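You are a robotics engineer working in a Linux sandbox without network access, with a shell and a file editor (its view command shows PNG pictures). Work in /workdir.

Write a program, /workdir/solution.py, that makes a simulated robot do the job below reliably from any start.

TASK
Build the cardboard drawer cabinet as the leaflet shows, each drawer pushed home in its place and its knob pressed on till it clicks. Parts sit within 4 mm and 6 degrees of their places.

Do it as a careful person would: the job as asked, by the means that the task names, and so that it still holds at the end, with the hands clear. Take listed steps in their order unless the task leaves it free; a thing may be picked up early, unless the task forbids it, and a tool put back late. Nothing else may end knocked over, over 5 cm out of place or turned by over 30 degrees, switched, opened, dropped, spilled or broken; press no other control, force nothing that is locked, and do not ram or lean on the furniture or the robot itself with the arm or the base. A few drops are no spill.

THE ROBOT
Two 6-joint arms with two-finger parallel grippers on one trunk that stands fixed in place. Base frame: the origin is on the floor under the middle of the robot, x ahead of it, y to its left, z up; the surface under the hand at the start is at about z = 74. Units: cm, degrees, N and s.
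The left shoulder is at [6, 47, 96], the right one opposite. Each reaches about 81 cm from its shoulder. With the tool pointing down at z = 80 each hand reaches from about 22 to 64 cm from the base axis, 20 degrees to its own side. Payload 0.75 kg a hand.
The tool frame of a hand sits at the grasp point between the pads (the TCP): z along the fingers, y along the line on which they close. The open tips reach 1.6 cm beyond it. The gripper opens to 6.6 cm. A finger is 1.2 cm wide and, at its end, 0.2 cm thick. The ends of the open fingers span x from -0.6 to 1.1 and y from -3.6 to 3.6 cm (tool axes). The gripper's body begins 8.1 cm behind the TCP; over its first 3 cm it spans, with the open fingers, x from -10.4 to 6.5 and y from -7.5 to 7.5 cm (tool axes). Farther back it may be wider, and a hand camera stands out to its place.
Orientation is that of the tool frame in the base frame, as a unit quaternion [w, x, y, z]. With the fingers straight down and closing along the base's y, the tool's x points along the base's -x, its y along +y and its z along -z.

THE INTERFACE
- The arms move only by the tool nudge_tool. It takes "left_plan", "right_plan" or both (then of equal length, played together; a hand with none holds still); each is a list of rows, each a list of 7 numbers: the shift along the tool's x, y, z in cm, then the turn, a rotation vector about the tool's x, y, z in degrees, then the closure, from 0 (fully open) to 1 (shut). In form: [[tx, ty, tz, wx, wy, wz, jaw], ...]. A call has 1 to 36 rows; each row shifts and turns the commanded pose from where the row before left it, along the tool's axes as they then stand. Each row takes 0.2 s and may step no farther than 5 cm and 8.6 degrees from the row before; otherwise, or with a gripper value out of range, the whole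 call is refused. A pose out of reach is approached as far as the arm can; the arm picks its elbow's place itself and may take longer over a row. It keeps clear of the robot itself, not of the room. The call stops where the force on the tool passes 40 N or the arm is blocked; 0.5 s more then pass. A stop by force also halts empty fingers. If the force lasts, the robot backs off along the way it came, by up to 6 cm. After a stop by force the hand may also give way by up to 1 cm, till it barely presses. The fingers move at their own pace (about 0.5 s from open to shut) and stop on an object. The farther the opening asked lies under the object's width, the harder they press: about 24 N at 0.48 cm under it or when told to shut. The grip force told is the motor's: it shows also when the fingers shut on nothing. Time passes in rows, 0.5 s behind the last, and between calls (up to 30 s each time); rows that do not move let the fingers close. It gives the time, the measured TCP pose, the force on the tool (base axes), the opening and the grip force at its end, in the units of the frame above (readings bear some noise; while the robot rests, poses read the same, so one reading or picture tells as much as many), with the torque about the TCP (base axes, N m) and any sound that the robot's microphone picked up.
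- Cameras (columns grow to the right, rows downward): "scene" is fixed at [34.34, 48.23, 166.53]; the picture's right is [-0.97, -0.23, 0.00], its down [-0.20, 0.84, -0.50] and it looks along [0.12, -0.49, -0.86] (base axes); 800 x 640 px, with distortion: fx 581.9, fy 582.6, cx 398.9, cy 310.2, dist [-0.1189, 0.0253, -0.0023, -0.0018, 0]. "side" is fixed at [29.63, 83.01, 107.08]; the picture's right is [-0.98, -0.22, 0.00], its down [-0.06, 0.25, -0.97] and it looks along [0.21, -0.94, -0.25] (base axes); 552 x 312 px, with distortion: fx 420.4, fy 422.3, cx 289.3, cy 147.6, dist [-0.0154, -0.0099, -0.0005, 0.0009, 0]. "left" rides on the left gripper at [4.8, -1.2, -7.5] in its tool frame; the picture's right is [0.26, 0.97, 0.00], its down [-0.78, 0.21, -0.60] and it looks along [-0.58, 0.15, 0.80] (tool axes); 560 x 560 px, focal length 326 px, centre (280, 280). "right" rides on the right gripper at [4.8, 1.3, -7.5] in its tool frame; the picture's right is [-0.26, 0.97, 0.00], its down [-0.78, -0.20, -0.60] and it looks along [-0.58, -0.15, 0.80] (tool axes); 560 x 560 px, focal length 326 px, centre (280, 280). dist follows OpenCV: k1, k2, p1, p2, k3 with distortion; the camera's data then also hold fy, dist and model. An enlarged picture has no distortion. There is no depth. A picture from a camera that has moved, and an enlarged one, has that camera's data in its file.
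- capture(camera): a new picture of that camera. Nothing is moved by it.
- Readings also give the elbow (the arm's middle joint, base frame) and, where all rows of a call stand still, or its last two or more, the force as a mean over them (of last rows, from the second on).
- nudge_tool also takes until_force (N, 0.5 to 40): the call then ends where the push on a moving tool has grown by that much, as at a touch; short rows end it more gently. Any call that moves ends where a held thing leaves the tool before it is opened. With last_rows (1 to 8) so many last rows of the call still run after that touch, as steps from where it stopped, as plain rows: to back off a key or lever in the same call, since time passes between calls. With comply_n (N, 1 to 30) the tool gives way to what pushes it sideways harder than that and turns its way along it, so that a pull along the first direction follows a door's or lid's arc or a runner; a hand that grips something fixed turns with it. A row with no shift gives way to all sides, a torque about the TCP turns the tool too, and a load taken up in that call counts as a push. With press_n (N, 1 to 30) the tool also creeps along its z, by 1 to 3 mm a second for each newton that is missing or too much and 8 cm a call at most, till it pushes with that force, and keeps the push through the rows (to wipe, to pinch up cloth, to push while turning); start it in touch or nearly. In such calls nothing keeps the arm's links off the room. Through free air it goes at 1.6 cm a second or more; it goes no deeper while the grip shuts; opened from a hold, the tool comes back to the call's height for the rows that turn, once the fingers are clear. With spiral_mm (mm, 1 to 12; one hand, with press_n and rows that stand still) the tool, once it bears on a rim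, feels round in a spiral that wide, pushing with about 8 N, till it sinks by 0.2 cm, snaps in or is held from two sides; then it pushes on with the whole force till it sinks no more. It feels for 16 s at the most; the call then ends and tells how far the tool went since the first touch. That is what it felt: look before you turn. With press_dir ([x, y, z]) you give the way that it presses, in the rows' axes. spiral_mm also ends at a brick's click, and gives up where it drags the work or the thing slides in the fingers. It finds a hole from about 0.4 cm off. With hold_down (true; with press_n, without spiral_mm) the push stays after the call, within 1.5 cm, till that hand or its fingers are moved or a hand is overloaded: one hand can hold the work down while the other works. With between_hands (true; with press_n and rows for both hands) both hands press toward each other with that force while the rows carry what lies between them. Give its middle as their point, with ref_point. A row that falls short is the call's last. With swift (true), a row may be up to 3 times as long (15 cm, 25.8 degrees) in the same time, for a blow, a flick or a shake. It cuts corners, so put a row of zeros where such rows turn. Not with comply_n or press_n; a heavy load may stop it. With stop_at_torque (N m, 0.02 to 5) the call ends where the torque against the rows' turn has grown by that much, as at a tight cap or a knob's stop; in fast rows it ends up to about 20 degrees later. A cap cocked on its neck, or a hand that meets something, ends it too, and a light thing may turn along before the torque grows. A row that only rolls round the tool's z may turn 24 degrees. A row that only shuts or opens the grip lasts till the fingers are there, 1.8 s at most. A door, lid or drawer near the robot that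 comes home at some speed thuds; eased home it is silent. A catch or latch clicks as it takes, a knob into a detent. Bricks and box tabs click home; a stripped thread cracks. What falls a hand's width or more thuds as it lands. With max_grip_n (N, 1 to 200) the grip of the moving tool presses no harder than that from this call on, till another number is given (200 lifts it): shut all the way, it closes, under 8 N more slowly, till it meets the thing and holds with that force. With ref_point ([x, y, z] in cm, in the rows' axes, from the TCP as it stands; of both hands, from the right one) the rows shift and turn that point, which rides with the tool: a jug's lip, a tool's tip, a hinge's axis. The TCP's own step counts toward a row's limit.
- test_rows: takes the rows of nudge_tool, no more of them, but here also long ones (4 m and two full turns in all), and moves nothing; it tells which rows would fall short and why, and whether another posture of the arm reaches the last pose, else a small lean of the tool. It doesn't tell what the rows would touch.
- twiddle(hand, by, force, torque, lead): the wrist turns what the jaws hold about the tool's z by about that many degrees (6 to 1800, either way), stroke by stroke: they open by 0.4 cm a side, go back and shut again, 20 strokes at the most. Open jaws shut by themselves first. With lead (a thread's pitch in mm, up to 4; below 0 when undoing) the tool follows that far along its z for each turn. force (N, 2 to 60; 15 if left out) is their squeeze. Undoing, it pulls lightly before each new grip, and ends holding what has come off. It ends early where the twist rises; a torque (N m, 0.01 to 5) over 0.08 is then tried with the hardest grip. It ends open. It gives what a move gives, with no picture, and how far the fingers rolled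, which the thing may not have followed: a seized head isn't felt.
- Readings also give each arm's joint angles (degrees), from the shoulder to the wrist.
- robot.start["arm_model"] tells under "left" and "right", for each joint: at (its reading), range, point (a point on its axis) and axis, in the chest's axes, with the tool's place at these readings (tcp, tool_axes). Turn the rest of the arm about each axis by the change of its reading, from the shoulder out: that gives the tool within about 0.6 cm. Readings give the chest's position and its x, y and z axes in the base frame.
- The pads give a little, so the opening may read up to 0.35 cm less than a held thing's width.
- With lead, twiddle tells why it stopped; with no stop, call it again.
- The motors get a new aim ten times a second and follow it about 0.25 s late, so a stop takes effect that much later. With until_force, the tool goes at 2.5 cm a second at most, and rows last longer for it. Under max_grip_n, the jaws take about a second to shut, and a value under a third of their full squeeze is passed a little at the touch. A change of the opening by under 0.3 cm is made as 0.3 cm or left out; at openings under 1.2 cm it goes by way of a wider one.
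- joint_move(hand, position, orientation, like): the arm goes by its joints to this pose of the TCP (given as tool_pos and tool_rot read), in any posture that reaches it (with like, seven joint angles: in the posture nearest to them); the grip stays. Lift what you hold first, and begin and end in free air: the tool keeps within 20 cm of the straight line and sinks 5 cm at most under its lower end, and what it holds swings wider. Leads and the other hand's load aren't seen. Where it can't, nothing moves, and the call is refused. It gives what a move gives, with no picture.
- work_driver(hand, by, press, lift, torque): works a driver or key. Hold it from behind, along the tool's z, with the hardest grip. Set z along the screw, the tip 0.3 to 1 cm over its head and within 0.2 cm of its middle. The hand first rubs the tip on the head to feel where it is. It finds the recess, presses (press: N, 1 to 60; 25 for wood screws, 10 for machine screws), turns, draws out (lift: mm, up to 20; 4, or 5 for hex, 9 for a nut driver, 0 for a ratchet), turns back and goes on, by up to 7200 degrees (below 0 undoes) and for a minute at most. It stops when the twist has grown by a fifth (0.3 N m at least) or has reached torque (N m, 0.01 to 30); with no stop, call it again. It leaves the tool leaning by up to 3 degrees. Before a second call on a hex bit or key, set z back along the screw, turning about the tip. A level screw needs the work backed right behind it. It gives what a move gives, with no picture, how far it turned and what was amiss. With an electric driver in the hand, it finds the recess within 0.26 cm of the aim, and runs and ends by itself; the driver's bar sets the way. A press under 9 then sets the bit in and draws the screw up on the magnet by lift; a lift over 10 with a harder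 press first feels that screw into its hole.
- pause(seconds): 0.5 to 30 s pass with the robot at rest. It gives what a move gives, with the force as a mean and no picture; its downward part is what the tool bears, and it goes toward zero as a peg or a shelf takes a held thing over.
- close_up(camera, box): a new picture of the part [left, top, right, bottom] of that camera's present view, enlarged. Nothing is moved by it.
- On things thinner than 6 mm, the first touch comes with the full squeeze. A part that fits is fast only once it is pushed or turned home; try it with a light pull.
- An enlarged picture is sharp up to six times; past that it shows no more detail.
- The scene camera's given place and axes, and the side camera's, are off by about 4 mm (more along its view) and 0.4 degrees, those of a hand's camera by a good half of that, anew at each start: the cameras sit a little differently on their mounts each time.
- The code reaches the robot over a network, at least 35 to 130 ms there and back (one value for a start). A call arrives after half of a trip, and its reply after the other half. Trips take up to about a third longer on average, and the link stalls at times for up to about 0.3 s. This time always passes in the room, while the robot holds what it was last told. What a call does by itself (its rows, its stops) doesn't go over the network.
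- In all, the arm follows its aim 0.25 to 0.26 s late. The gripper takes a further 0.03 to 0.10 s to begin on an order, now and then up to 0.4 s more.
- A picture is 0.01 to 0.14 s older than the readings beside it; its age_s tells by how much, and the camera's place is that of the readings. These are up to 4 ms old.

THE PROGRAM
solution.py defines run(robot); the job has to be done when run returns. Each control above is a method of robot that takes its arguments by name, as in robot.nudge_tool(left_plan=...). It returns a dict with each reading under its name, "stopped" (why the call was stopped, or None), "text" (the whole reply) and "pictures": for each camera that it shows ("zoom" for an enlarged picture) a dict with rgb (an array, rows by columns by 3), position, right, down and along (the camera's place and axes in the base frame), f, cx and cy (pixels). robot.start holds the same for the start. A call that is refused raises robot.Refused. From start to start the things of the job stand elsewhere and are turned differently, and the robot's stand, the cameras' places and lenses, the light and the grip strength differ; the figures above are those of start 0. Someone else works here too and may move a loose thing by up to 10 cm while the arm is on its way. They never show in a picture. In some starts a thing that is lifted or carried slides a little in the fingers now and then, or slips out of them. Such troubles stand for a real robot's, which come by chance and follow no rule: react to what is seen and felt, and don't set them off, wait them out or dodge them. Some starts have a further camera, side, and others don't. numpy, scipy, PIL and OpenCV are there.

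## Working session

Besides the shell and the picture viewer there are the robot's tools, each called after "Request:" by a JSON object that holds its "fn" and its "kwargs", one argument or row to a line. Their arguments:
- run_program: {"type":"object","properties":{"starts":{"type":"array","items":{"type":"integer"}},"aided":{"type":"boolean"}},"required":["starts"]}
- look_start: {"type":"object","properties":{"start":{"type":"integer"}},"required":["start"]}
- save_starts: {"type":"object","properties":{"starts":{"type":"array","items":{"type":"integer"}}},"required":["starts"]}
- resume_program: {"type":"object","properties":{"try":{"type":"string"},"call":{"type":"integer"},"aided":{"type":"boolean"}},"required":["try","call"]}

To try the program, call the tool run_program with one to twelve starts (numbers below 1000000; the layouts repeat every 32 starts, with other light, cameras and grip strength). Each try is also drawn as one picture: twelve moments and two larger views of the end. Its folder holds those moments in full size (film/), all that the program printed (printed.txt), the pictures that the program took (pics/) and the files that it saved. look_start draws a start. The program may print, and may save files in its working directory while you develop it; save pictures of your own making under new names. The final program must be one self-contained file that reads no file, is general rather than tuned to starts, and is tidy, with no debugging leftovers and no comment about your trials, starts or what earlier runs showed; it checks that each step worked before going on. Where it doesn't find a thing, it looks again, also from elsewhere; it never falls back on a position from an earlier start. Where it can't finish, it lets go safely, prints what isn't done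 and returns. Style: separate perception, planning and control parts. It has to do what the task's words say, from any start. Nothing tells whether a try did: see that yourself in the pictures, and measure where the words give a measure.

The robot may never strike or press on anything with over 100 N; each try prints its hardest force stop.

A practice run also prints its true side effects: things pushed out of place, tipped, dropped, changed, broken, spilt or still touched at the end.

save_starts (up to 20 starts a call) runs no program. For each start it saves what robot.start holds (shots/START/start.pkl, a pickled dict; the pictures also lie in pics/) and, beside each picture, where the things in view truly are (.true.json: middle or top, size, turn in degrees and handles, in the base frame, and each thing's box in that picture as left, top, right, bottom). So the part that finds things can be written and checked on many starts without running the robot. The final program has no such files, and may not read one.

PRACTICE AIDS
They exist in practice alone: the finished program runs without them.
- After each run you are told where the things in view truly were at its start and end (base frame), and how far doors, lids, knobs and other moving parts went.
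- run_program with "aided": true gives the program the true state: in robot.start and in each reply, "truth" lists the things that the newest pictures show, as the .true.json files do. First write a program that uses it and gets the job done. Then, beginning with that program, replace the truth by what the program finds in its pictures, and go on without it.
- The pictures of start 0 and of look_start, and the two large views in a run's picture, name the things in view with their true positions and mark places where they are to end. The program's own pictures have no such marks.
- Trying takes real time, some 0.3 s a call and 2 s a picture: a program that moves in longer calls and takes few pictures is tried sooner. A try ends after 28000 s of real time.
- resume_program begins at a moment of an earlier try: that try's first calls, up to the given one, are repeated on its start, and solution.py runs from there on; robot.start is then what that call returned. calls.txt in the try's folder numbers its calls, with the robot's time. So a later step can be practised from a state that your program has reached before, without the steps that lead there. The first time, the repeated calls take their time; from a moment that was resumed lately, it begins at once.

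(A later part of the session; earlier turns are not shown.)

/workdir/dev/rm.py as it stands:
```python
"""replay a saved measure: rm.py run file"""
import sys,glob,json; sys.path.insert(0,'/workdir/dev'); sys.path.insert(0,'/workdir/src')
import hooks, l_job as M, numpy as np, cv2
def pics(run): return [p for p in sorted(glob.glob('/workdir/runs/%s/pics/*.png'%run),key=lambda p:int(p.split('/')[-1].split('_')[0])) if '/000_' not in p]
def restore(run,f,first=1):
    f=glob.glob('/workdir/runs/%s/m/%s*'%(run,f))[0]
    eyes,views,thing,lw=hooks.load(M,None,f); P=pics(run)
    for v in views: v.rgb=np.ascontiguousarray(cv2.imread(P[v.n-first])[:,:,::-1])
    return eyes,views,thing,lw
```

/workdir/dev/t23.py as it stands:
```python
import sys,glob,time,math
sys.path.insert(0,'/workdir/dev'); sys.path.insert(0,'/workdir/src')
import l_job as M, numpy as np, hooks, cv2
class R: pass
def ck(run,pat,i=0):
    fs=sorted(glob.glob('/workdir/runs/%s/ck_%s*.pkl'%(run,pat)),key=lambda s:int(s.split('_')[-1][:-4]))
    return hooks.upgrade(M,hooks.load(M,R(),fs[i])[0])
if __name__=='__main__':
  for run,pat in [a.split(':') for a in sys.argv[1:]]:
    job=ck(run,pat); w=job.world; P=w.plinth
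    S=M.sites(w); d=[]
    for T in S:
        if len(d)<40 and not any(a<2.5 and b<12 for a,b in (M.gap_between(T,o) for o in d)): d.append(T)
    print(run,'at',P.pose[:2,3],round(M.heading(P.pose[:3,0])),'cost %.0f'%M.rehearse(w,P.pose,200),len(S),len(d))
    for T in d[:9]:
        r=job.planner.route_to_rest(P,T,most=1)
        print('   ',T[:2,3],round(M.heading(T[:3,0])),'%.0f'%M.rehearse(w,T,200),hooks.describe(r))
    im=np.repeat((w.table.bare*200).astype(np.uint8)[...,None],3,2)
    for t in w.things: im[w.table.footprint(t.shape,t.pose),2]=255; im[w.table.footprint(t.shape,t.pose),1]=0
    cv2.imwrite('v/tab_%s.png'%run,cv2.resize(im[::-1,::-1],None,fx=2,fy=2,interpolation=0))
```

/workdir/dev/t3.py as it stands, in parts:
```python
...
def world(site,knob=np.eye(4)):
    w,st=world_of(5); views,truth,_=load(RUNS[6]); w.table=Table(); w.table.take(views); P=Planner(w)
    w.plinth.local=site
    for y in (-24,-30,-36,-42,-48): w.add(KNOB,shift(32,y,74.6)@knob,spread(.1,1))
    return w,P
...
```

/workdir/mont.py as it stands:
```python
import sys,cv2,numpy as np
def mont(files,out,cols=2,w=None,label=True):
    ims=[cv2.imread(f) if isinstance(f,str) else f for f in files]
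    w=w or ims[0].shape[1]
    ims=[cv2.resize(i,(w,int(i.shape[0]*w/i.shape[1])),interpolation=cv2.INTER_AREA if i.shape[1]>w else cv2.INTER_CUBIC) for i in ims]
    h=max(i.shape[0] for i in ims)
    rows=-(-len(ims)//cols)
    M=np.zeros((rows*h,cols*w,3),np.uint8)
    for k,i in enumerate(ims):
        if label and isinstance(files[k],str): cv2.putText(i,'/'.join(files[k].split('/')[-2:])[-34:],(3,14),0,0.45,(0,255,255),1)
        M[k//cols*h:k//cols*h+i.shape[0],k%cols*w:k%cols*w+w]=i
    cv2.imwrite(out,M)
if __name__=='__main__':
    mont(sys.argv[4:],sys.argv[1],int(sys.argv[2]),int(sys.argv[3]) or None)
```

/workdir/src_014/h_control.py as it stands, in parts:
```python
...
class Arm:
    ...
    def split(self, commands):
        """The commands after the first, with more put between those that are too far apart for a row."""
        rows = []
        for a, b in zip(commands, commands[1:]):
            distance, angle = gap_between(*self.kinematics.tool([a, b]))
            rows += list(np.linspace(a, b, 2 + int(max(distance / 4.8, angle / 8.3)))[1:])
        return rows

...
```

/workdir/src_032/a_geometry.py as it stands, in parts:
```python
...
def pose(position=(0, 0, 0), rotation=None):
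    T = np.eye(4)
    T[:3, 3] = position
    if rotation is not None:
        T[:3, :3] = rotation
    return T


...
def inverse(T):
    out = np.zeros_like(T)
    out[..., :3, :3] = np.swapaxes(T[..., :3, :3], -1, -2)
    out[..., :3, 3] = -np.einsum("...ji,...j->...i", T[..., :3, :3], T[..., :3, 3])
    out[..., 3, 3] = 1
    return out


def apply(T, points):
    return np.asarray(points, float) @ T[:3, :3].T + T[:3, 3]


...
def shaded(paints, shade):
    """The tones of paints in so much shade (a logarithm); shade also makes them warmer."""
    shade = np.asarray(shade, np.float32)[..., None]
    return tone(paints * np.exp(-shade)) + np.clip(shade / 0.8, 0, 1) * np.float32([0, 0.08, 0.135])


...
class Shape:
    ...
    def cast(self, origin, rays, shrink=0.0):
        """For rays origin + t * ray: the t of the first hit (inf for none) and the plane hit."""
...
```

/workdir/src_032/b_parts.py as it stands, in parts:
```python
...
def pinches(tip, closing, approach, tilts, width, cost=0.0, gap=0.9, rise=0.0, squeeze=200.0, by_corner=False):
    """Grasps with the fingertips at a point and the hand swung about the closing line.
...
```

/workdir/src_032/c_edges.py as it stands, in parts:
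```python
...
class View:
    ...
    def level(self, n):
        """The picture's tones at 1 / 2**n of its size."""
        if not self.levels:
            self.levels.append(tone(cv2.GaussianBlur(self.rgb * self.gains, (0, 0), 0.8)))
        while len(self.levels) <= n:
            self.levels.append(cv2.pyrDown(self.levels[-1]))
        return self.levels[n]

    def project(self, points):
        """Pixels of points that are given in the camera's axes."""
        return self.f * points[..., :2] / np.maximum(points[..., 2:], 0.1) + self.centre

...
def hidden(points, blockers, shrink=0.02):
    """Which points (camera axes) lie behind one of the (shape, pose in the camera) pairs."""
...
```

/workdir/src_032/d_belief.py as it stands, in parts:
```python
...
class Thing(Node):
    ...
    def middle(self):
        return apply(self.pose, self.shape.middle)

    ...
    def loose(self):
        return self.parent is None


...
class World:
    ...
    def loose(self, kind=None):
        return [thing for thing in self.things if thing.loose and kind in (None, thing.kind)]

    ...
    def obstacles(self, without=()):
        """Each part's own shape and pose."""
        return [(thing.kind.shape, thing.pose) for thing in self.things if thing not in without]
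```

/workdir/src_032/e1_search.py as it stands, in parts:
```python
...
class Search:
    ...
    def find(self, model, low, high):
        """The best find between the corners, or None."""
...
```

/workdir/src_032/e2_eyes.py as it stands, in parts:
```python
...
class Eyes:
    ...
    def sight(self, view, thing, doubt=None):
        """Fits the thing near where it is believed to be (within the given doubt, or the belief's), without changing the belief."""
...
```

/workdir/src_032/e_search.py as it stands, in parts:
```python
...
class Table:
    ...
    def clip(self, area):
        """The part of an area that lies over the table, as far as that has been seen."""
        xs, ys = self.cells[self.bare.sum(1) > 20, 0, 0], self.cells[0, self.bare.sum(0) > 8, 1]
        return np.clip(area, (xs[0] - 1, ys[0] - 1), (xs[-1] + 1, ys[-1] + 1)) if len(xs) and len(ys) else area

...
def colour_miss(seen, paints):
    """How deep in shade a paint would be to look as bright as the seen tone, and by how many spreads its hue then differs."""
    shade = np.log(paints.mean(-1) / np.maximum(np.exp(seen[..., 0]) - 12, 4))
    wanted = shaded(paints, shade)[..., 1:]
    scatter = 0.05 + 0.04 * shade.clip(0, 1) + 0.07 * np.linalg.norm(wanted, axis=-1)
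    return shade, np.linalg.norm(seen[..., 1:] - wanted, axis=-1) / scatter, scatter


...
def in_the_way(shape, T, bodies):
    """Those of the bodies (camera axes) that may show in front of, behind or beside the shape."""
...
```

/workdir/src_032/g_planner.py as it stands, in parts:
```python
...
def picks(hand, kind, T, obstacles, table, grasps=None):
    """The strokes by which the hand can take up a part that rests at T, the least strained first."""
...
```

```bash
cd /workdir/dev && cat > t30.py <<'E'
from t23 import *
for run,pat in [('032_start4','deck_287'),('032_start6','*_188'),('032_start7','*_502'),('032_start28','*_59'),('031_start16','*_44')]:
    try:
        job=ck(run,pat)
        print(run,[(h.side,h.arm.opening,round(h.slack,2),h.arm.stopped,h.arm.closure) for h in job.world.hands.values()])
    except Exception as e: print(run,e)
for pat in ('deck_335','deck_385'):
    job=ck('032_start4',pat); print([(h.side,h.arm.opening) for h in job.world.hands.values()])
E
OMP_NUM_THREADS=1 python t30.py; cd ..; python mont.py v/m.png 3 520 runs/032_start4/o/{134,135,137,138,139,140}.jpg; sed -n 283,295p runs/032_start4/calls.txt | cut -c1-200
```

```text
032_start4 [('left', 6.58, 0.2, None, 0.0), ('right', 0.29, 0.56, None, 1.0)]
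032_start6 [('left', 0.0, 0.19, 'stopped in row 10 (left hand): the held thing left the tool; the commanded pose is now the measured one', 1.0), ('right', 6.6, 0.57, None, 0.0)]
032_start7 [('left', 0.0, 0.52, 'stopped in row 10 (left hand): the held thing left the tool; the commanded pose is now the measured one', 1.0), ('right', 2.37, 0.19, None, 0.6363636363636364)]
032_start28 [('left', 6.6, 0.0, None, 0.0), ('right', 0.0, 0.58, 'stopped in row 7 (right hand): the held thing left the tool; the commanded pose is now the measured one', 1.0)]
031_start16 [('left', 6.59, 0.0, None, 0.0), ('right', 0.0, 0.58, 'stopped in row 10 (right hand): the held thing left the tool; the commanded pose is now the measured one', 1.0)]
[('left', 6.58), ('right', 6.61)]
[('left', 6.58), ('right', 6.61)]
283 426.9 s capture
284 427.1 s capture
285 427.2 s close_up
286 427.4 s close_up
287 431.8 s nudge_tool
288 437.9 s nudge_tool
289 441.8 s nudge_tool
290 441.9 s close_up
291 443.9 s close_up
292 444.1 s close_up
293 444.2 s close_up
294 452.5 s nudge_tool
295 452.6 s capture
```

View /workdir/v/m.png

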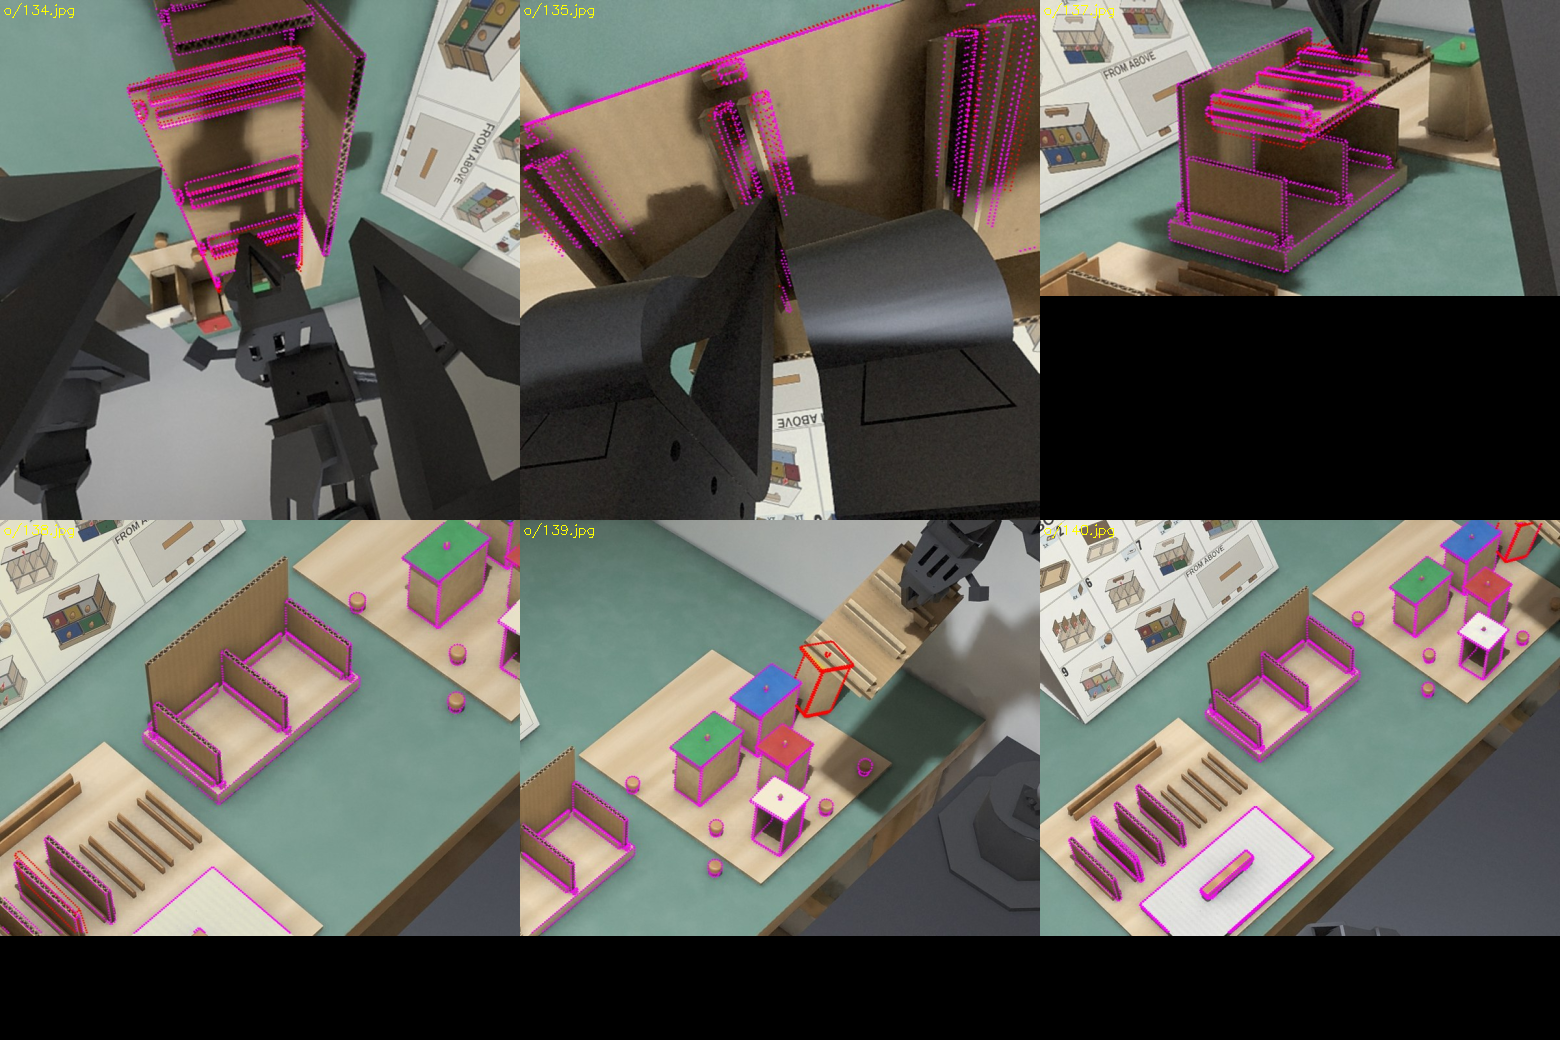

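```bash
cd /workdir && grep -n "^ hunt\|^ visit\|SETBACK\|found\|^==" runs/032_start4/log.txt | sed -n 30,80p | cut -c1-120; grep -n "#1[5-9][0-9] scene plinth" runs/032_start4/log.txt | cut -c1-40 | tr '\n' ' '; cat dev/t28.py
```

```text
185:== back t=175 call=78 real=721
257:== lower wall 1 t=213 call=118 real=807
352:== lower wall 2 t=259 call=156 real=899
449:== lower wall 3 t=329 call=213 real=1050
549:== deck t=403 call=269 real=1191
585:!! SETBACK the deck has slipped out of the right hand t=432 call=287
588:== deck t=432 call=287 real=1243
589: hunt deck t=432 call=287 real=1243
659: visit  t=442 call=293 real=1278
662: visit  t=452 call=295 real=1298
664: visit  t=458 call=297 real=1308
670: visit  t=463 call=299 real=1317
673: visit  t=468 call=301 real=1327
679: visit  t=475 call=303 real=1341
682: visit  t=482 call=305 real=1350
688: visit  t=486 call=307 real=1361
690: visit  t=491 call=309 real=1371
698: visit  t=499 call=311 real=1386
708: visit  t=505 call=313 real=1399
711: visit  t=510 call=315 real=1408
722: visit  t=515 call=317 real=1418
731: visit  t=521 call=319 real=1428
738: visit  t=526 call=321 real=1440
743: visit  t=533 call=323 real=1451
747: visit  t=539 call=325 real=1460
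748: visit  t=543 call=327 real=1469
757: visit  t=547 call=329 real=1477
759: visit  t=552 call=331 real=1484
761: visit  t=556 call=333 real=1493
763:!! SETBACK the deck is nowhere to be seen t=561 call=335
766:== deck t=561 call=335 real=1503
767: visit  t=561 call=335 real=1503
775: hunt knob t=566 call=337 real=1508
835: visit  t=572 call=343 real=1530
842: visit  t=580 call=345 real=1538
848: visit  t=585 call=347 real=1549
855: visit  t=590 call=349 real=1560
859: visit  t=596 call=351 real=1570
866: visit  t=602 call=353 real=1583
871: visit  t=608 call=355 real=1593
874: visit  t=614 call=357 real=1605
876: visit  t=620 call=359 real=1615
880: visit  t=625 call=361 real=1628
883: visit  t=631 call=363 real=1642
885: visit  t=637 call=365 real=1654
888: visit  t=643 call=367 real=1665
891: visit  t=651 call=369 real=1678
899: visit  t=658 call=371 real=1693
903: visit  t=664 call=373 real=1705
910: visit  t=670 call=375 real=1718
917: visit  t=676 call=377 real=1731
786:   #165 scene plinth s0.61 n475 c0.8 787:   #166 scene plinth s0.61 n476 c0.8 788:   #167 scene plinth s0.58 n478 c0.8 932:   #189 scene plinth s0.66 n484 c0.8 942:   #190 scene plinth s0.61 n475 c0.8 943:   #191 scene plinth s0.59 n480 c0.8 944:   #192 scene plinth s0.58 n478 c0.8 from t23 import *
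job0=ck('031_start1','back'); w0=job0.world
panels0=[t for t in w0.things if t.kind in (M.WALL,M.BACK)]
fs=sorted(glob.glob('/workdir/runs/031_start1/m/%s_*.pkl'%sys.argv[1]),key=lambda s:int(s.split('_')[-1][:-4]))
eyes,views,thing,leeway=hooks.load(M,R(),fs[0]); w=eyes.world; w.phantoms=[]
P=[p for p in sorted(glob.glob('/workdir/runs/031_start1/pics/*.png'),key=lambda p:int(p.split('/')[-1].split('_')[0])) if '/000_' not in p]
for v in views: v.rgb=cv2.imread(P[v.n-1])[:,:,::-1].astype(np.float32)
for t in w.belief.members:
    if isinstance(t,M.Thing): t.slot=None
for t0,s in zip(panels0,M.RACKED):
    t=w.belief.members[w0.belief.members.index(t0)]
    if t in w.things and t.loose: t.slot=s
panels=[t for t in w.loose() if t.slot]
print(len(panels),[v.camera for v in views],[t.middle.round(1).tolist() for t in panels])
middle=np.mean([t.middle for t in panels],axis=0); area=np.clip(middle[:2]+[[-18],[18]],*M.WORK_AREA)
t=time.process_time(); eyes.find_rack(panels,views,area); print(time.process_time()-t,[t.middle.round(1).tolist() for t in panels])
```

```bash
cd /workdir && python mont.py v/m.png 3 520 runs/032_start4/o/{142,143,144,145,165,166}.jpg
```

```text
(no output)
```

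View /workdir/v/m.png

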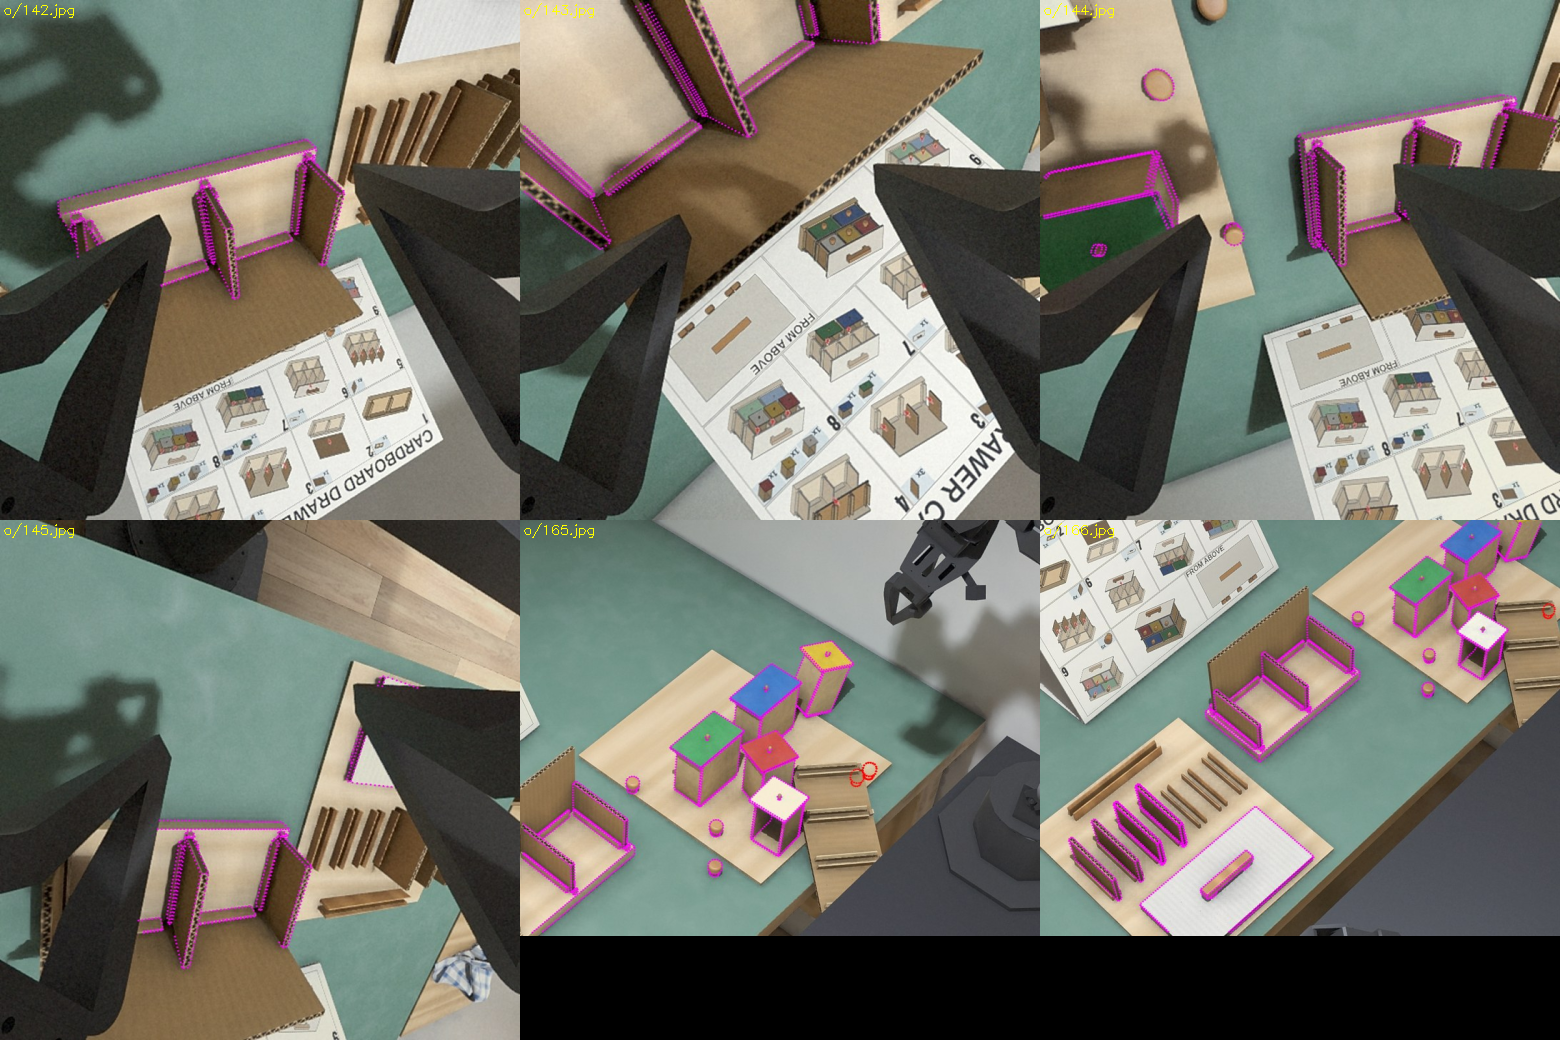

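```bash
cd /workdir && grep -n "^ hunt\|SETBACK\|found\|^==\|END" runs/032_start4/log.txt | sed -n 30,80p | cut -c1-120; cd dev; cat > t31.py <<'E'
from rm import *
import time
run,f,kindname=sys.argv[1:4]
eyes,views,thing,lw=restore(run,f)
w=eyes.world
kind={k.name:k for k in [M.DECK,M.WALL,M.ROOF,M.BACK,M.KNOB,M.PLINTH,*M.DRAWERS.values()]}[kindname]
print([(v.n,v.camera) for v in views], 'clip',w.table.clip(M.WORK_AREA).tolist())
for v in views: v.pose=w.cameras[v.camera].pose if v.camera in eyes.fixed else v.pose
S=M.Search(views,w.obstacles()+w.phantoms)
ver=M.Search.verify
def v2(self,model,T):
    r=ver(self,model,T); print('  guess',M.apply(T,model.shape.middle).round(1),'up',T[2,:3].round(1),'->',M.apply(r.pose,model.shape.middle).round(1),'up',r.pose[2,:3].round(2),'merit %.1f'%r.merit,r.good,getattr(r,'support',''),getattr(r,'colour','')); return r
M.Search.verify=v2
t=time.time(); f=S.find(kind,*w.table.clip(M.WORK_AREA)); print(None if f is None else (M.apply(f.pose,kind.shape.middle),f.merit),time.time()-t)
E
OMP_NUM_THREADS=1 python t31.py 032_start4 165 deck
```

```text
588:== deck t=432 call=287 real=1243
589: hunt deck t=432 call=287 real=1243
763:!! SETBACK the deck is nowhere to be seen t=561 call=335
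766:== deck t=561 call=335 real=1503
775: hunt knob t=566 call=337 real=1508
927:!! SETBACK the knob is nowhere to be seen t=698 call=385
930:== deck t=698 call=385 real=1773
931: hunt deck t=698 call=385 real=1773
1087:!! SETBACK the deck is nowhere to be seen t=856 call=433
1090:== deck t=856 call=433 real=2096
1091: hunt deck t=856 call=433 real=2096
1236:!! SETBACK the deck is nowhere to be seen t=1018 call=481
1239:== deck t=1018 call=481 real=2439
1240: hunt deck t=1018 call=481 real=2439
1387:!! SETBACK the deck is nowhere to be seen t=1174 call=529
1390:END t=1174 calls=529 real=2768
[(165, 'scene'), (166, 'scene'), (167, 'scene')] clip [[24.0, -68.0], [71.0, 51.0]]
  guess [ 30.8 -42.6  75.4] up [0. 0. 1.] -> [ 31.1 -42.8  75.5] up [-0.  0.  1.] merit -36.8 False  
  guess [ 28.2 -39.8  75.6] up [ 0.  0. -1.] -> [ 28.5 -40.3  75.7] up [-0.2   0.05 -0.98] merit 83.2 False  
  guess [ 35.6 -45.8  75.2] up [ 0.  0. -1.] -> [ 35.5 -46.2  75.2] up [ 0.12 -0.   -0.99] merit -18.9 False  
  guess [ 30.6 -42.2  75.6] up [0. 0. 1.] -> [ 31.  -42.5  75.7] up [0.04 0.02 1.  ] merit -38.3 False  
  guess [ 32.1 -40.1  75.7] up [0. 0. 1.] -> [ 32.1 -40.1  75.7] up [0. 0. 1.] merit -33.3 False  
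  guess [ 25.9 -38.5  75.6] up [0. 0. 1.] -> [ 26.  -38.5  75.6] up [ 0.06 -0.02  1.  ] merit -37.2 False  
  guess [ 27.8 -40.2  75.2] up [ 0.  0. -1.] -> [ 28.5 -40.5  75.4] up [ 0.24 -0.06 -0.97] merit 90.8 False  
  guess [ 35.3 -45.5  75.7] up [ 0.  0. -1.] -> [ 35.1 -45.7  75.6] up [-0.17  0.02 -0.99] merit -22.3 False  
  guess [ 26.3 -38.3  75.5] up [0. 0. 1.] -> [ 26.3 -38.3  75.5] up [0. 0. 1.] merit -45.9 False  
  guess [ 22.3 -35.1  75.2] up [ 0.  0. -1.] -> [ 22.3 -35.2  75.2] up [ 0.12 -0.06 -0.99] merit 1.2 False  
None 2.179292678833008
```

```bash
cd /workdir && awk '/^== find/,/^== set/' runs/032_start5/log.txt | grep -n " wall \|visit\|found wall\|found back" | cut -c1-110 | head -70
```

```text
5:  found wall [48.7 30.5 76.8] margin 61
6:   #2 scene wall wide s0.55 n23 c0.71 ok [ 0.12 -0.21 -0.01] [-0.8 -0.7  1.3]
7:   #3 scene wall wide s0.87 n103 c0.90 ok [-0.58  0.18 -0.27] [ 0.8 -0.8 -1.5]
9:  found wall [48.6 26.6 76.8] margin 61
10:   #2 scene wall wide s0.81 n101 c0.71 ok [-0.44  0.21 -0.29] [ 0.4 -1.9  0.1]
11:   #3 scene wall wide s0.86 n102 c0.74 ok [ 0.04  0.03 -0.09] [ 0.1 -0.3 -0. ]
12:  found wall [48.6 22.7 76.9] margin 61
13:   #2 scene wall wide s0.66 n131 c0.76 ok [-0.55  0.22 -0.03] [-0.2  3.  -0.2]
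14:   #3 scene wall wide s0.86 n103 c0.79 ok [-0.27 -0.17 -0.28] [-0.2 -2.1  0.1]
16:  found wall [48.6 18.8 77. ] margin 61
17:   #2 scene wall wide s0.85 n130 c0.86 ok [-0.48  0.02 -0.26] [-0.2  0.1 -0.1]
18:   #3 scene wall wide s0.85 n103 c0.86 ok [ 0.02 -0.   -0.08] [ 0.2  0.1 -0. ]
19:  found wall [48.6 14.9 77.1] margin 61
20:   #2 scene wall wide s0.79 n127 c0.91 ok [-0.44  0.02 -0.24] [-0.2  0.2  0.2]
21:   #3 scene wall wide s0.81 n103 c0.90 ok [ 0.   -0.01 -0.06] [ 0.2 -0.1 -0.3]
22:  found wall [48.6 11.  77.1] margin 61
23:   #2 scene wall wide s0.81 n129 c0.94 ok [-0.4   0.03 -0.24] [-0.2  0.2  0.1]
24:   #3 scene wall wide s0.79 n102 c0.94 ok [ 0.02  0.01 -0.06] [-0.1  0.1 -0.1]
25:  found wall [48.6  7.1 77.2] margin 61
26:   #2 scene wall wide s0.85 n125 c0.96 ok [-0.37  0.02 -0.25] [ 0.1 -0.5  0.1]
27:   #3 scene wall wide s0.91 n106 c0.96 ok [-0.01 -0.05  0.  ] [0.9 0.1 0.5]
28:  found back [58.6 18.8 80.1] margin 61
56: visit  t=52 call=13 real=200
57:   #9 left wall s0.57 n113 c0.31 ok [-0.52 -0.04  0.01] [ 0.1 -0.2  0.1]
58:   #9 left wall s0.70 n113 c0.80 ok [ 0.23  0.06 -0.06] [0.1 0.7 0.1]
59:   #9 left wall s0.55 n115 c0.23 ok [-0.13 -0.01  0.41] [-0.4  0.1 -0.3]
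60:   #9 left wall s0.60 n109 c0.20 ok [-0.07 -0.04  0.4 ] [-1.6  1.2 -1.1]
64:   #9 left wall s0.88 n126 c0.94 ok [ 0.23  0.09 -0.17] [-0.1 -0.3 -0.1]
65:   #9 left wall s0.67 n111 c0.14 ok [-0.2  -0.2   0.74] [-1.4 -2.4 -0.5]
66:   #9 left wall s0.89 n107 c0.94 ok [ 0.22  0.05 -0.09] [ 0.2  0.1 -0.1]
70: visit  t=55 call=15 real=208
71:   #10 left wall s0.69 n112 c0.60 ok [-0.04 -0.03  0.11] [-0.   0.1 -0.1]
72:   #10 left wall s0.56 n117 c0.27 ok [-0.14 -0.11  0.11] [-0.3 -0.7 -0.2]
73:   #10 left wall s0.66 n119 c0.29 ok [-0.16 -0.03  0.07] [-0.1  0.6  0.1]
74:   #10 left wall s0.70 n120 c0.28 ok [-0.06  0.03  0.01] [-0.1  0.2 -0.3]
77:   #10 left wall s0.68 n134 c0.63 ok [ 0.01  0.02 -0.1 ] [-0.2  0.2 -0.1]
79:   #10 left wall s0.65 n106 c0.70 ok [-0.05  0.02 -0.17] [-0.3 -0.1 -0.1]
80: visit  t=58 call=17 real=214
82:   #11 left wall s0.53 n64 c0.23 NO [ 0.08  0.01 -0.05] [-0.2 -0.  -0.2]
83:   #11 left wall s0.56 n63 c0.30 NO [ 0.22  0.09 -0.03] [-1.3 -1.3 -3.8]
84:   #11 left wall s0.34 n30 c0.32 ok [ 0.15 -0.02 -0.  ] [-0.1 -0.8  0. ]
85:   #11 left wall s0.30 n56 c0.36 NO [ 1.04 -0.08 -0.1 ] [  2.7  -1.9 -11.6]
86:   #11 left wall s0.55 n130 c0.29 ok [-0.1  -0.14  0.04] [ 0.1 -0.2 -0. ]
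87:   #11 left wall s0.77 n78 c0.96 ok [-0.09  0.07 -0.02] [ 0.1  0.3 -0.5]
88:   #11 left wall s0.63 n134 c0.48 ok [ 0.03 -0.02 -0.15] [-0.4 -0.1  0.3]
89:   #11 left wall s0.65 n100 c0.76 ok [-0.05  0.04 -0.04] [0.2 0.3 0. ]
90: visit  t=60 call=19 real=220
92:   #12 left wall s0.60 n97 c0.50 ok [-0.07  0.02  0.  ] [-0.1 -0.1 -0.4]
93:   #12 left wall s0.61 n177 c0.64 ok [-0.09  0.01  0.07] [0.2 0.1 0.3]
94:   #12 left wall s0.92 n120 c0.98 ok [-0.06  0.04 -0.03] [-0.1  0.4  0. ]
95:   #12 left wall s0.47 n135 c0.35 ok [-0.04  0.05  0.07] [-0.1  0.2 -0.4]
96:   #12 left wall s0.54 n150 c0.26 ok [ 1.78 -1.34 -0.38] [-1.8 -3.7  2.4]
97:   #12 left wall s0.49 n75 c0.28 NO [-0.06 -0.    0.03] [0.1 1.1 0.3]
98:   #12 left wall s0.53 n64 c0.26 NO [ 2.89  0.03 -0.3 ] [ 0.3 -5.2  0.5]
103: visit  t=77 call=28 real=250
111: visit  t=80 call=30 real=258
116: visit  t=82 call=32 real=261
120: visit  t=85 call=34 real=266
125:  found wall [ 23.6 -22.9  76.9] margin inf
```

```bash
cd /workdir && python mont.py v/m.png 3 520 runs/032_start5/o/{009,011,012}.jpg; cd dev; cat > t32.py <<'E'
from rm import *
import sys
run=sys.argv[1]
fs=sorted(glob.glob('/workdir/runs/%s/m/0%s_wall*'%(run,sys.argv[2])),key=lambda s:int(s.split('_')[-1][:-4]))
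for f in fs[:8]:
    eyes,views,thing,lw=restore(run,f.split('/')[-1][:-4]); w=eyes.world; view=views[0]
    s=eyes.sight(view,thing); T=s.fit.pose; shape=thing.shape
    blockers=M.in_the_way(shape,T,eyes.blockers(view,thing))
    corners = view.project(M.apply(T, shape.vertices))
    low, high = corners.min(0).clip(0, view.size - 1), corners.max(0).clip(0, view.size - 1)
    pixels = np.stack(np.meshgrid(*np.linspace(low, high, 32).T), axis=-1).reshape(-1, 2)
    rays, back = view.rays(pixels), M.inverse(T)
    reach, plane = shape.cast(back[:3, 3], rays @ back[:3, :3].T)
    shows = np.flatnonzero(np.isfinite(reach) & shape.plain[plane]); shows = shows[~M.hidden(rays[shows] * reach[shows, None], blockers)]
    if len(shows)<3: continue
    seen=view.level(0)[tuple(pixels[shows].astype(int).T[::-1])]; paints=shape.paints[plane[shows]]
    shade,miss,_=M.colour_miss(seen,paints)
    print(thing.middle.round(1),'s%.2f c%.2f'%(s.fit.support,s.colour),len(shows),'shade',np.percentile(shade,[10,50,90]).round(2),'miss',np.percentile(miss,[10,50,90]).round(1),'seen',np.median(seen,0).round(2),'want',M.shaded(paints,shade)[...,1:].mean(0).round(2),'rgb',np.median(view.rgb[tuple(pixels[shows].astype(int).T[::-1])],0),view.gains.round(2))
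E
OMP_NUM_THREADS=1 python t32.py 032_start5 11;OMP_NUM_THREADS=1 python t32.py 032_start5 09; grep -n "def tone\|def shaded" -A8 ../src/c_edges.py | head -40
```

```text
[48.5 19.9 77. ] s0.53 c0.23 88 shade [1.9  2.75 3.33] miss [0.5 1.  2.6] seen [2.95 0.22 0.21] want [0.2 0.3] rgb [13.  7.  3.] [0.9  0.94 0.93]
[48.5 12.  77. ] s0.34 c0.32 27 shade [1.33 1.82 2.6 ] miss [0.5 2.2 4.3] seen [3.41 0.18 0.24] want [0.26 0.4 ] rgb [29. 20. 11.] [0.9  0.94 0.93]
[48.6 23.7 77.4] s0.55 c0.29 243 shade [1.53 2.62 3.33] miss [0.7 1.5 2.3] seen [3.   0.31 0.35] want [0.21 0.32] rgb [16.  8.  2.] [0.9  0.94 0.93]
[48.4  8.2 77.1] s0.77 c0.96 210 shade [0.92 1.35 1.66] miss [0.1 0.3 0.7] seen [3.71 0.3  0.43] want [0.3  0.46] rgb [45. 30. 17.] [0.9  0.94 0.93]
[48.6 27.7 77. ] s0.63 c0.48 350 shade [1.03 2.09 3.33] miss [0.7 1.5 2.1] seen [3.25 0.36 0.44] want [0.23 0.36] rgb [26. 13.  5.] [0.9  0.94 0.93]
[48.4 31.1 77.6] s0.65 c0.76 379 shade [0.66 1.45 1.8 ] miss [0.8 1.3 1.7] seen [3.65 0.38 0.56] want [0.29 0.45] rgb [45. 27. 12.] [0.9  0.94 0.93]
[48.7 23.4 77. ] s0.57 c0.31 196 shade [1.91 2.57 3.28] miss [1.  1.6 2.1] seen [3.02 0.36 0.4 ] want [0.21 0.31] rgb [17.  8.  3.] [0.92 0.95 0.95]
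[48.5 19.8 76.8] s0.70 c0.80 31 shade [0.43 0.86 1.41] miss [0.5 1.  1.6] seen [4.08 0.28 0.44] want [0.31 0.49] rgb [61. 44. 29.] [0.92 0.95 0.95]
[48.6 27.4 76.6] s0.55 c0.23 374 shade [1.92 2.87 3.33] miss [0.7 1.3 1.8] seen [2.91 0.3  0.32] want [0.19 0.29] rgb [13.  6.  2.] [0.92 0.95 0.95]
[48.5 15.8 76.9] s0.88 c0.94 151 shade [0.85 1.39 1.61] miss [0.2 0.5 0.9] seen [3.68 0.34 0.47] want [0.3  0.46] rgb [43. 28. 14.] [0.92 0.95 0.95]
[48.5 30.8 76.8] s0.67 c0.14 441 shade [2.13 3.06 3.33] miss [0.7 1.2 1.8] seen [2.85 0.26 0.25] want [0.18 0.28] rgb [10.  5.  2.] [0.92 0.95 0.95]
[48.5 12.  77. ] s0.89 c0.94 425 shade [1.09 1.38 1.69] miss [0.3 0.6 0.9] seen [3.7  0.35 0.5 ] want [0.29 0.46] rgb [46. 30. 15.] [0.92 0.95 0.95]
```

View /workdir/v/m.png

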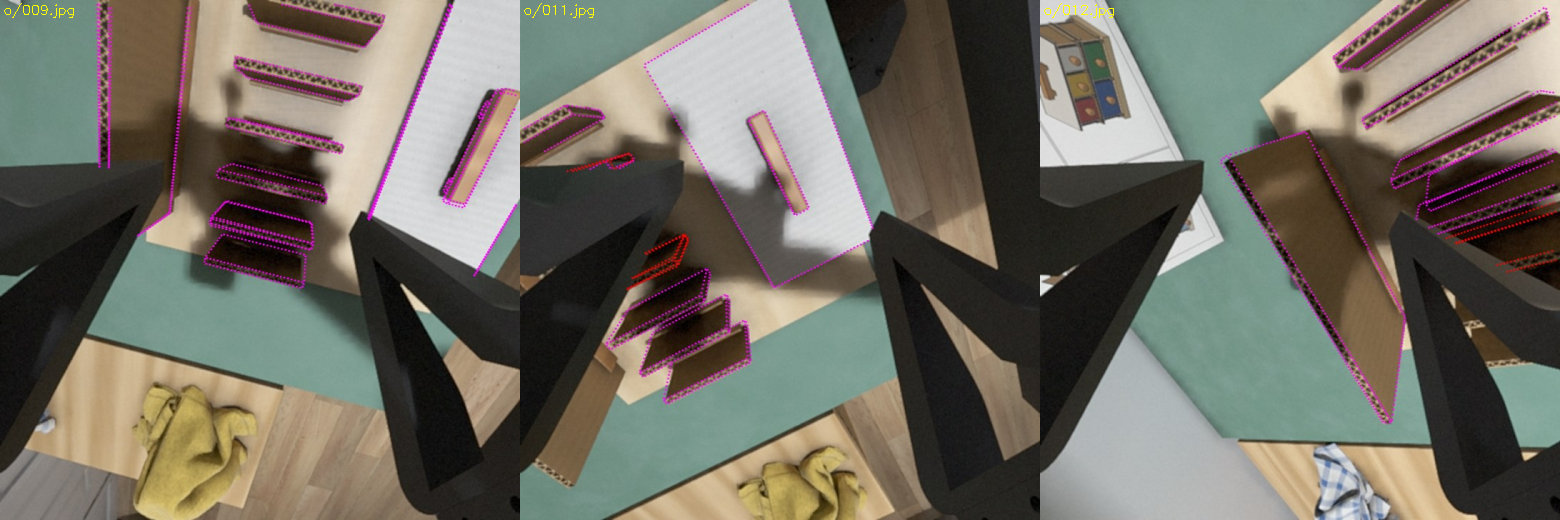

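```bash
cd /workdir && awk '/has slipped/,0' runs/032_start6/log.txt | grep -v "^   #" | cut -c1-150 | head -40; awk '/has slipped/,0' runs/032_start6/log.txt | grep "^   #" | grep " wall s0.[78]" | grep -v scene | head -8; ls runs/032_start6/o | tail -1
```

```text
!! SETBACK the wall has slipped out of the left hand t=319 call=188
  TRUTH plinth [48.0, -2.3, 75.7] -90.0 wall[ 0.1 -0.4  4.8] y0 t0; wall[-9.5 -0.5  4.8] y0 t0; back[0.1 4.5 7.9] y0 t0
  BELIEF back[ 0.03  0.05 -0.01]
== lower wall 3 t=319 call=188 real=960
 hunt wall t=319 call=188 real=960
      surprise 44
      surprise 38
  found wall [53.  16.5 76.9] margin inf
  route pick l w0.60 tilt28 c0.5 | hand over l w0.60 tilt102 c0.2F,r w0.60 tilt45 c0.2[44. -6. 93.] | fit r w0.60 tilt15 c0.1 0.2s
 clear_way wall lower wall 3 t=327 call=191 real=973
  route pick l w0.60 tilt28 c0.5 | hand over l w0.60 tilt102 c0.2F,r w0.60 tilt45 c0.2[44. -6. 93.] | fit r w0.60 tilt15 c0.1 0.2s
 pick wall  t=327 call=191 real=973
    settle 0.15 -> 0.15 in 0
      surprise 27
    settle 0.05 -> 0.05 in 0
  close_on left wall  t=339 call=196 real=990
!! SETBACK the left hand shut to 0.0 cm on the wall t=344 call=199
  TRUTH plinth [48.0, -2.3, 75.7] -90.0 wall[ 0.1 -0.4  4.8] y0 t0; wall[-9.5 -0.5  4.8] y0 t0; back[0.1 4.5 7.9] y0 t0
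  BELIEF back[ 0.04  0.05 -0.01]
== lower wall 3 t=344 call=199 real=995
 visit  t=344 call=199 real=995
  route pick l w0.60 tilt28 c0.5 | hand over l w0.60 tilt59 c0.2,r w0.60 tilt90 c0.2F[36.  6. 93.] | fit r w0.60 tilt0 c0.0 0.3s
 clear_way wall lower wall 3 t=347 call=201 real=1002
  route pick l w0.60 tilt28 c0.5 | hand over l w0.60 tilt59 c0.2,r w0.60 tilt90 c0.2F[36.  6. 93.] | fit r w0.60 tilt0 c0.0 0.2s
 pick wall  t=347 call=201 real=1002
!! SETBACK the wall does not lie as it seemed to t=355 call=204
  TRUTH plinth [48.0, -2.3, 75.7] -90.0 wall[ 0.1 -0.4  4.8] y0 t0; wall[-9.5 -0.5  4.8] y0 t0; back[0.1 4.5 7.9] y0 t0
  BELIEF back[ 0.04  0.05 -0.01]
== lower wall 3 t=355 call=204 real=1011
 visit  t=355 call=204 real=1011
      surprise 37
      surprise 42
      surprise 27
  route pick l w0.60 tilt43 c0.9 | hand over l w0.60 tilt90 c0.2F,r w0.60 tilt45 c0.2[36.  6. 93.] | fit r w0.60 tilt0 c0.0 0.3s
 clear_way wall lower wall 3 t=356 call=206 real=1015
  route pick l w0.60 tilt43 c0.9 | hand over l w0.60 tilt90 c0.2F,r w0.60 tilt45 c0.2[36.  6. 93.] | fit r w0.60 tilt0 c0.0 0.3s
 pick wall  t=356 call=206 real=1015
    settle 0.11 -> 0.11 in 0
    settle 0.18 -> 0.10 in 2
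  close_on left wall  t=370 call=213 real=1030
   #92 left wall s0.87 n189 c0.67 ok [-0.11  0.05  0.18] [-0.   1.1 -0.2]
   #96 left wall s0.73 n131 c0.74 ok [-0.13  0.11 -0.5 ] [-0.4  1.5  0.7]
   #96 left wall s0.71 n144 c0.69 ok [ 0.05  0.05 -0.  ] [-0.3 -1.   0. ]
   #96 left wall s0.78 n66 c0.82 ok [0.08 0.04 0.21] [-0.4 -0.   0.7]
   #97 left wall s0.86 n188 c0.69 ok [-0.06 -0.23 -0.08] [-0.3 -0.7  0.4]
   #98 left wall s0.89 n183 c0.70 ok [-0.07 -0.02 -0.03] [-0.1  0.5 -0.1]
   #99 left wall s0.71 n141 c0.89 ok [-0.18  0.06 -0.07] [-0.1  1.   0.4]
   #99 left wall s0.80 n98 c0.76 ok [0.13 0.   0.01] [-0.  -1.5 -0.4]
214.jpg
```

```bash
cd /workdir && awk '/has slipped/,0' runs/032_start6/log.txt | grep "^==\|found\|SETBACK\|END" | cut -c1-110 | tail -22; ls runs/032_start6/ck* | tail -8; awk '/found wall \[41/,0' runs/032_start6/log.txt | grep "^   #" | grep -v scene | awk '{print $1}' | uniq | head -5; ls runs/032_start6/film | tail -3
```

```text
!! SETBACK the wall does not lie as it seemed to t=355 call=204
== lower wall 3 t=355 call=204 real=1011
!! SETBACK the left hand shut to 0.0 cm on the wall t=374 call=216
== lower wall 3 t=374 call=216 real=1034
  found wall [41.3 11.5 74.7] margin inf
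== deck t=454 call=280 real=1179
== upper wall 1 t=503 call=317 real=1275
== upper wall 2 t=547 call=354 real=1372
== upper wall 3 t=597 call=393 real=1462
== upper wall 4 t=654 call=440 real=1574
!! SETBACK there is no way to move the wall t=654 call=440
== upper wall 4 t=654 call=440 real=1574
!! SETBACK there is no way to move the wall t=660 call=442
== upper wall 4 t=660 call=442 real=1581
!! SETBACK there is no way to move the wall t=661 call=444
== upper wall 4 t=661 call=444 real=1584
!! SETBACK there is no way to move the wall t=663 call=446
== upper wall 4 t=663 call=446 real=1587
!! SETBACK there is no way to move the wall t=665 call=448
== upper wall 4 t=665 call=448 real=1592
!! SETBACK there is no way to move the wall t=667 call=450
END t=667 calls=450 real=1597
runs/032_start6/ck_upper_wall_1_317.pkl
runs/032_start6/ck_upper_wall_2_354.pkl
runs/032_start6/ck_upper_wall_3_393.pkl
runs/032_start6/ck_upper_wall_4_440.pkl
runs/032_start6/ck_upper_wall_4_442.pkl
runs/032_start6/ck_upper_wall_4_444.pkl
runs/032_start6/ck_upper_wall_4_446.pkl
runs/032_start6/ck_upper_wall_4_448.pkl
#101
#102
#103
#104
#106
09_454s.png
10_537s.png
11_667s.png
```

```bash
cd /workdir && python mont.py v/m.png 3 520 runs/032_start6/o/{211,213,214}.jpg; cd dev; cat > t33.py <<'E'
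from t23 import *
job=ck('032_start6','upper_wall_4',0); w=job.world
t=w.loose(M.WALL)[0]
print(t.middle,t.pose[:3,:3].round(2))
for o in w.things:
    if o is t: continue
    ob=w.obstacles([t,o])
    n=[len(list(M.picks(h,t.kind,t.pose,ob,w.table))) for h in w.hands.values()]
    if any(n): print('without',o.kind.name,o.middle.round(1),n)
for x in (-0.18,-0.05,0.1):
  G=[M.replace(g,pose=S@g.pose) for y in (0,1.8,3.6) for g in M.pinches((x,y,0),M.Z,-M.X,(-30,-15,0,15,30),5.6,2,rise=0.5) for S in M.HALF_TURNS]
  for h in w.hands.values():
    P=list(M.picks(h,t.kind,t.pose,w.obstacles([t]),w.table,G)); print(x,h.side,len(P),[round(p.cost,1) for p in P[:4]])
E
OMP_NUM_THREADS=1 python t33.py
```

```text
[41.34 11.42 75.13] [[ 0.01  0.99 -0.14]
 [-0.34  0.14  0.93]
 [ 0.94  0.04  0.34]]
-0.18 left 0 []
-0.18 right 0 []
-0.05 left 0 []
-0.05 right 0 []
0.1 left 4 [np.float64(3.6), np.float64(4.0), np.float64(3.7), np.float64(3.7)]
0.1 right 4 [np.float64(3.9), np.float64(4.1), np.float64(3.8), np.float64(3.9)]
```

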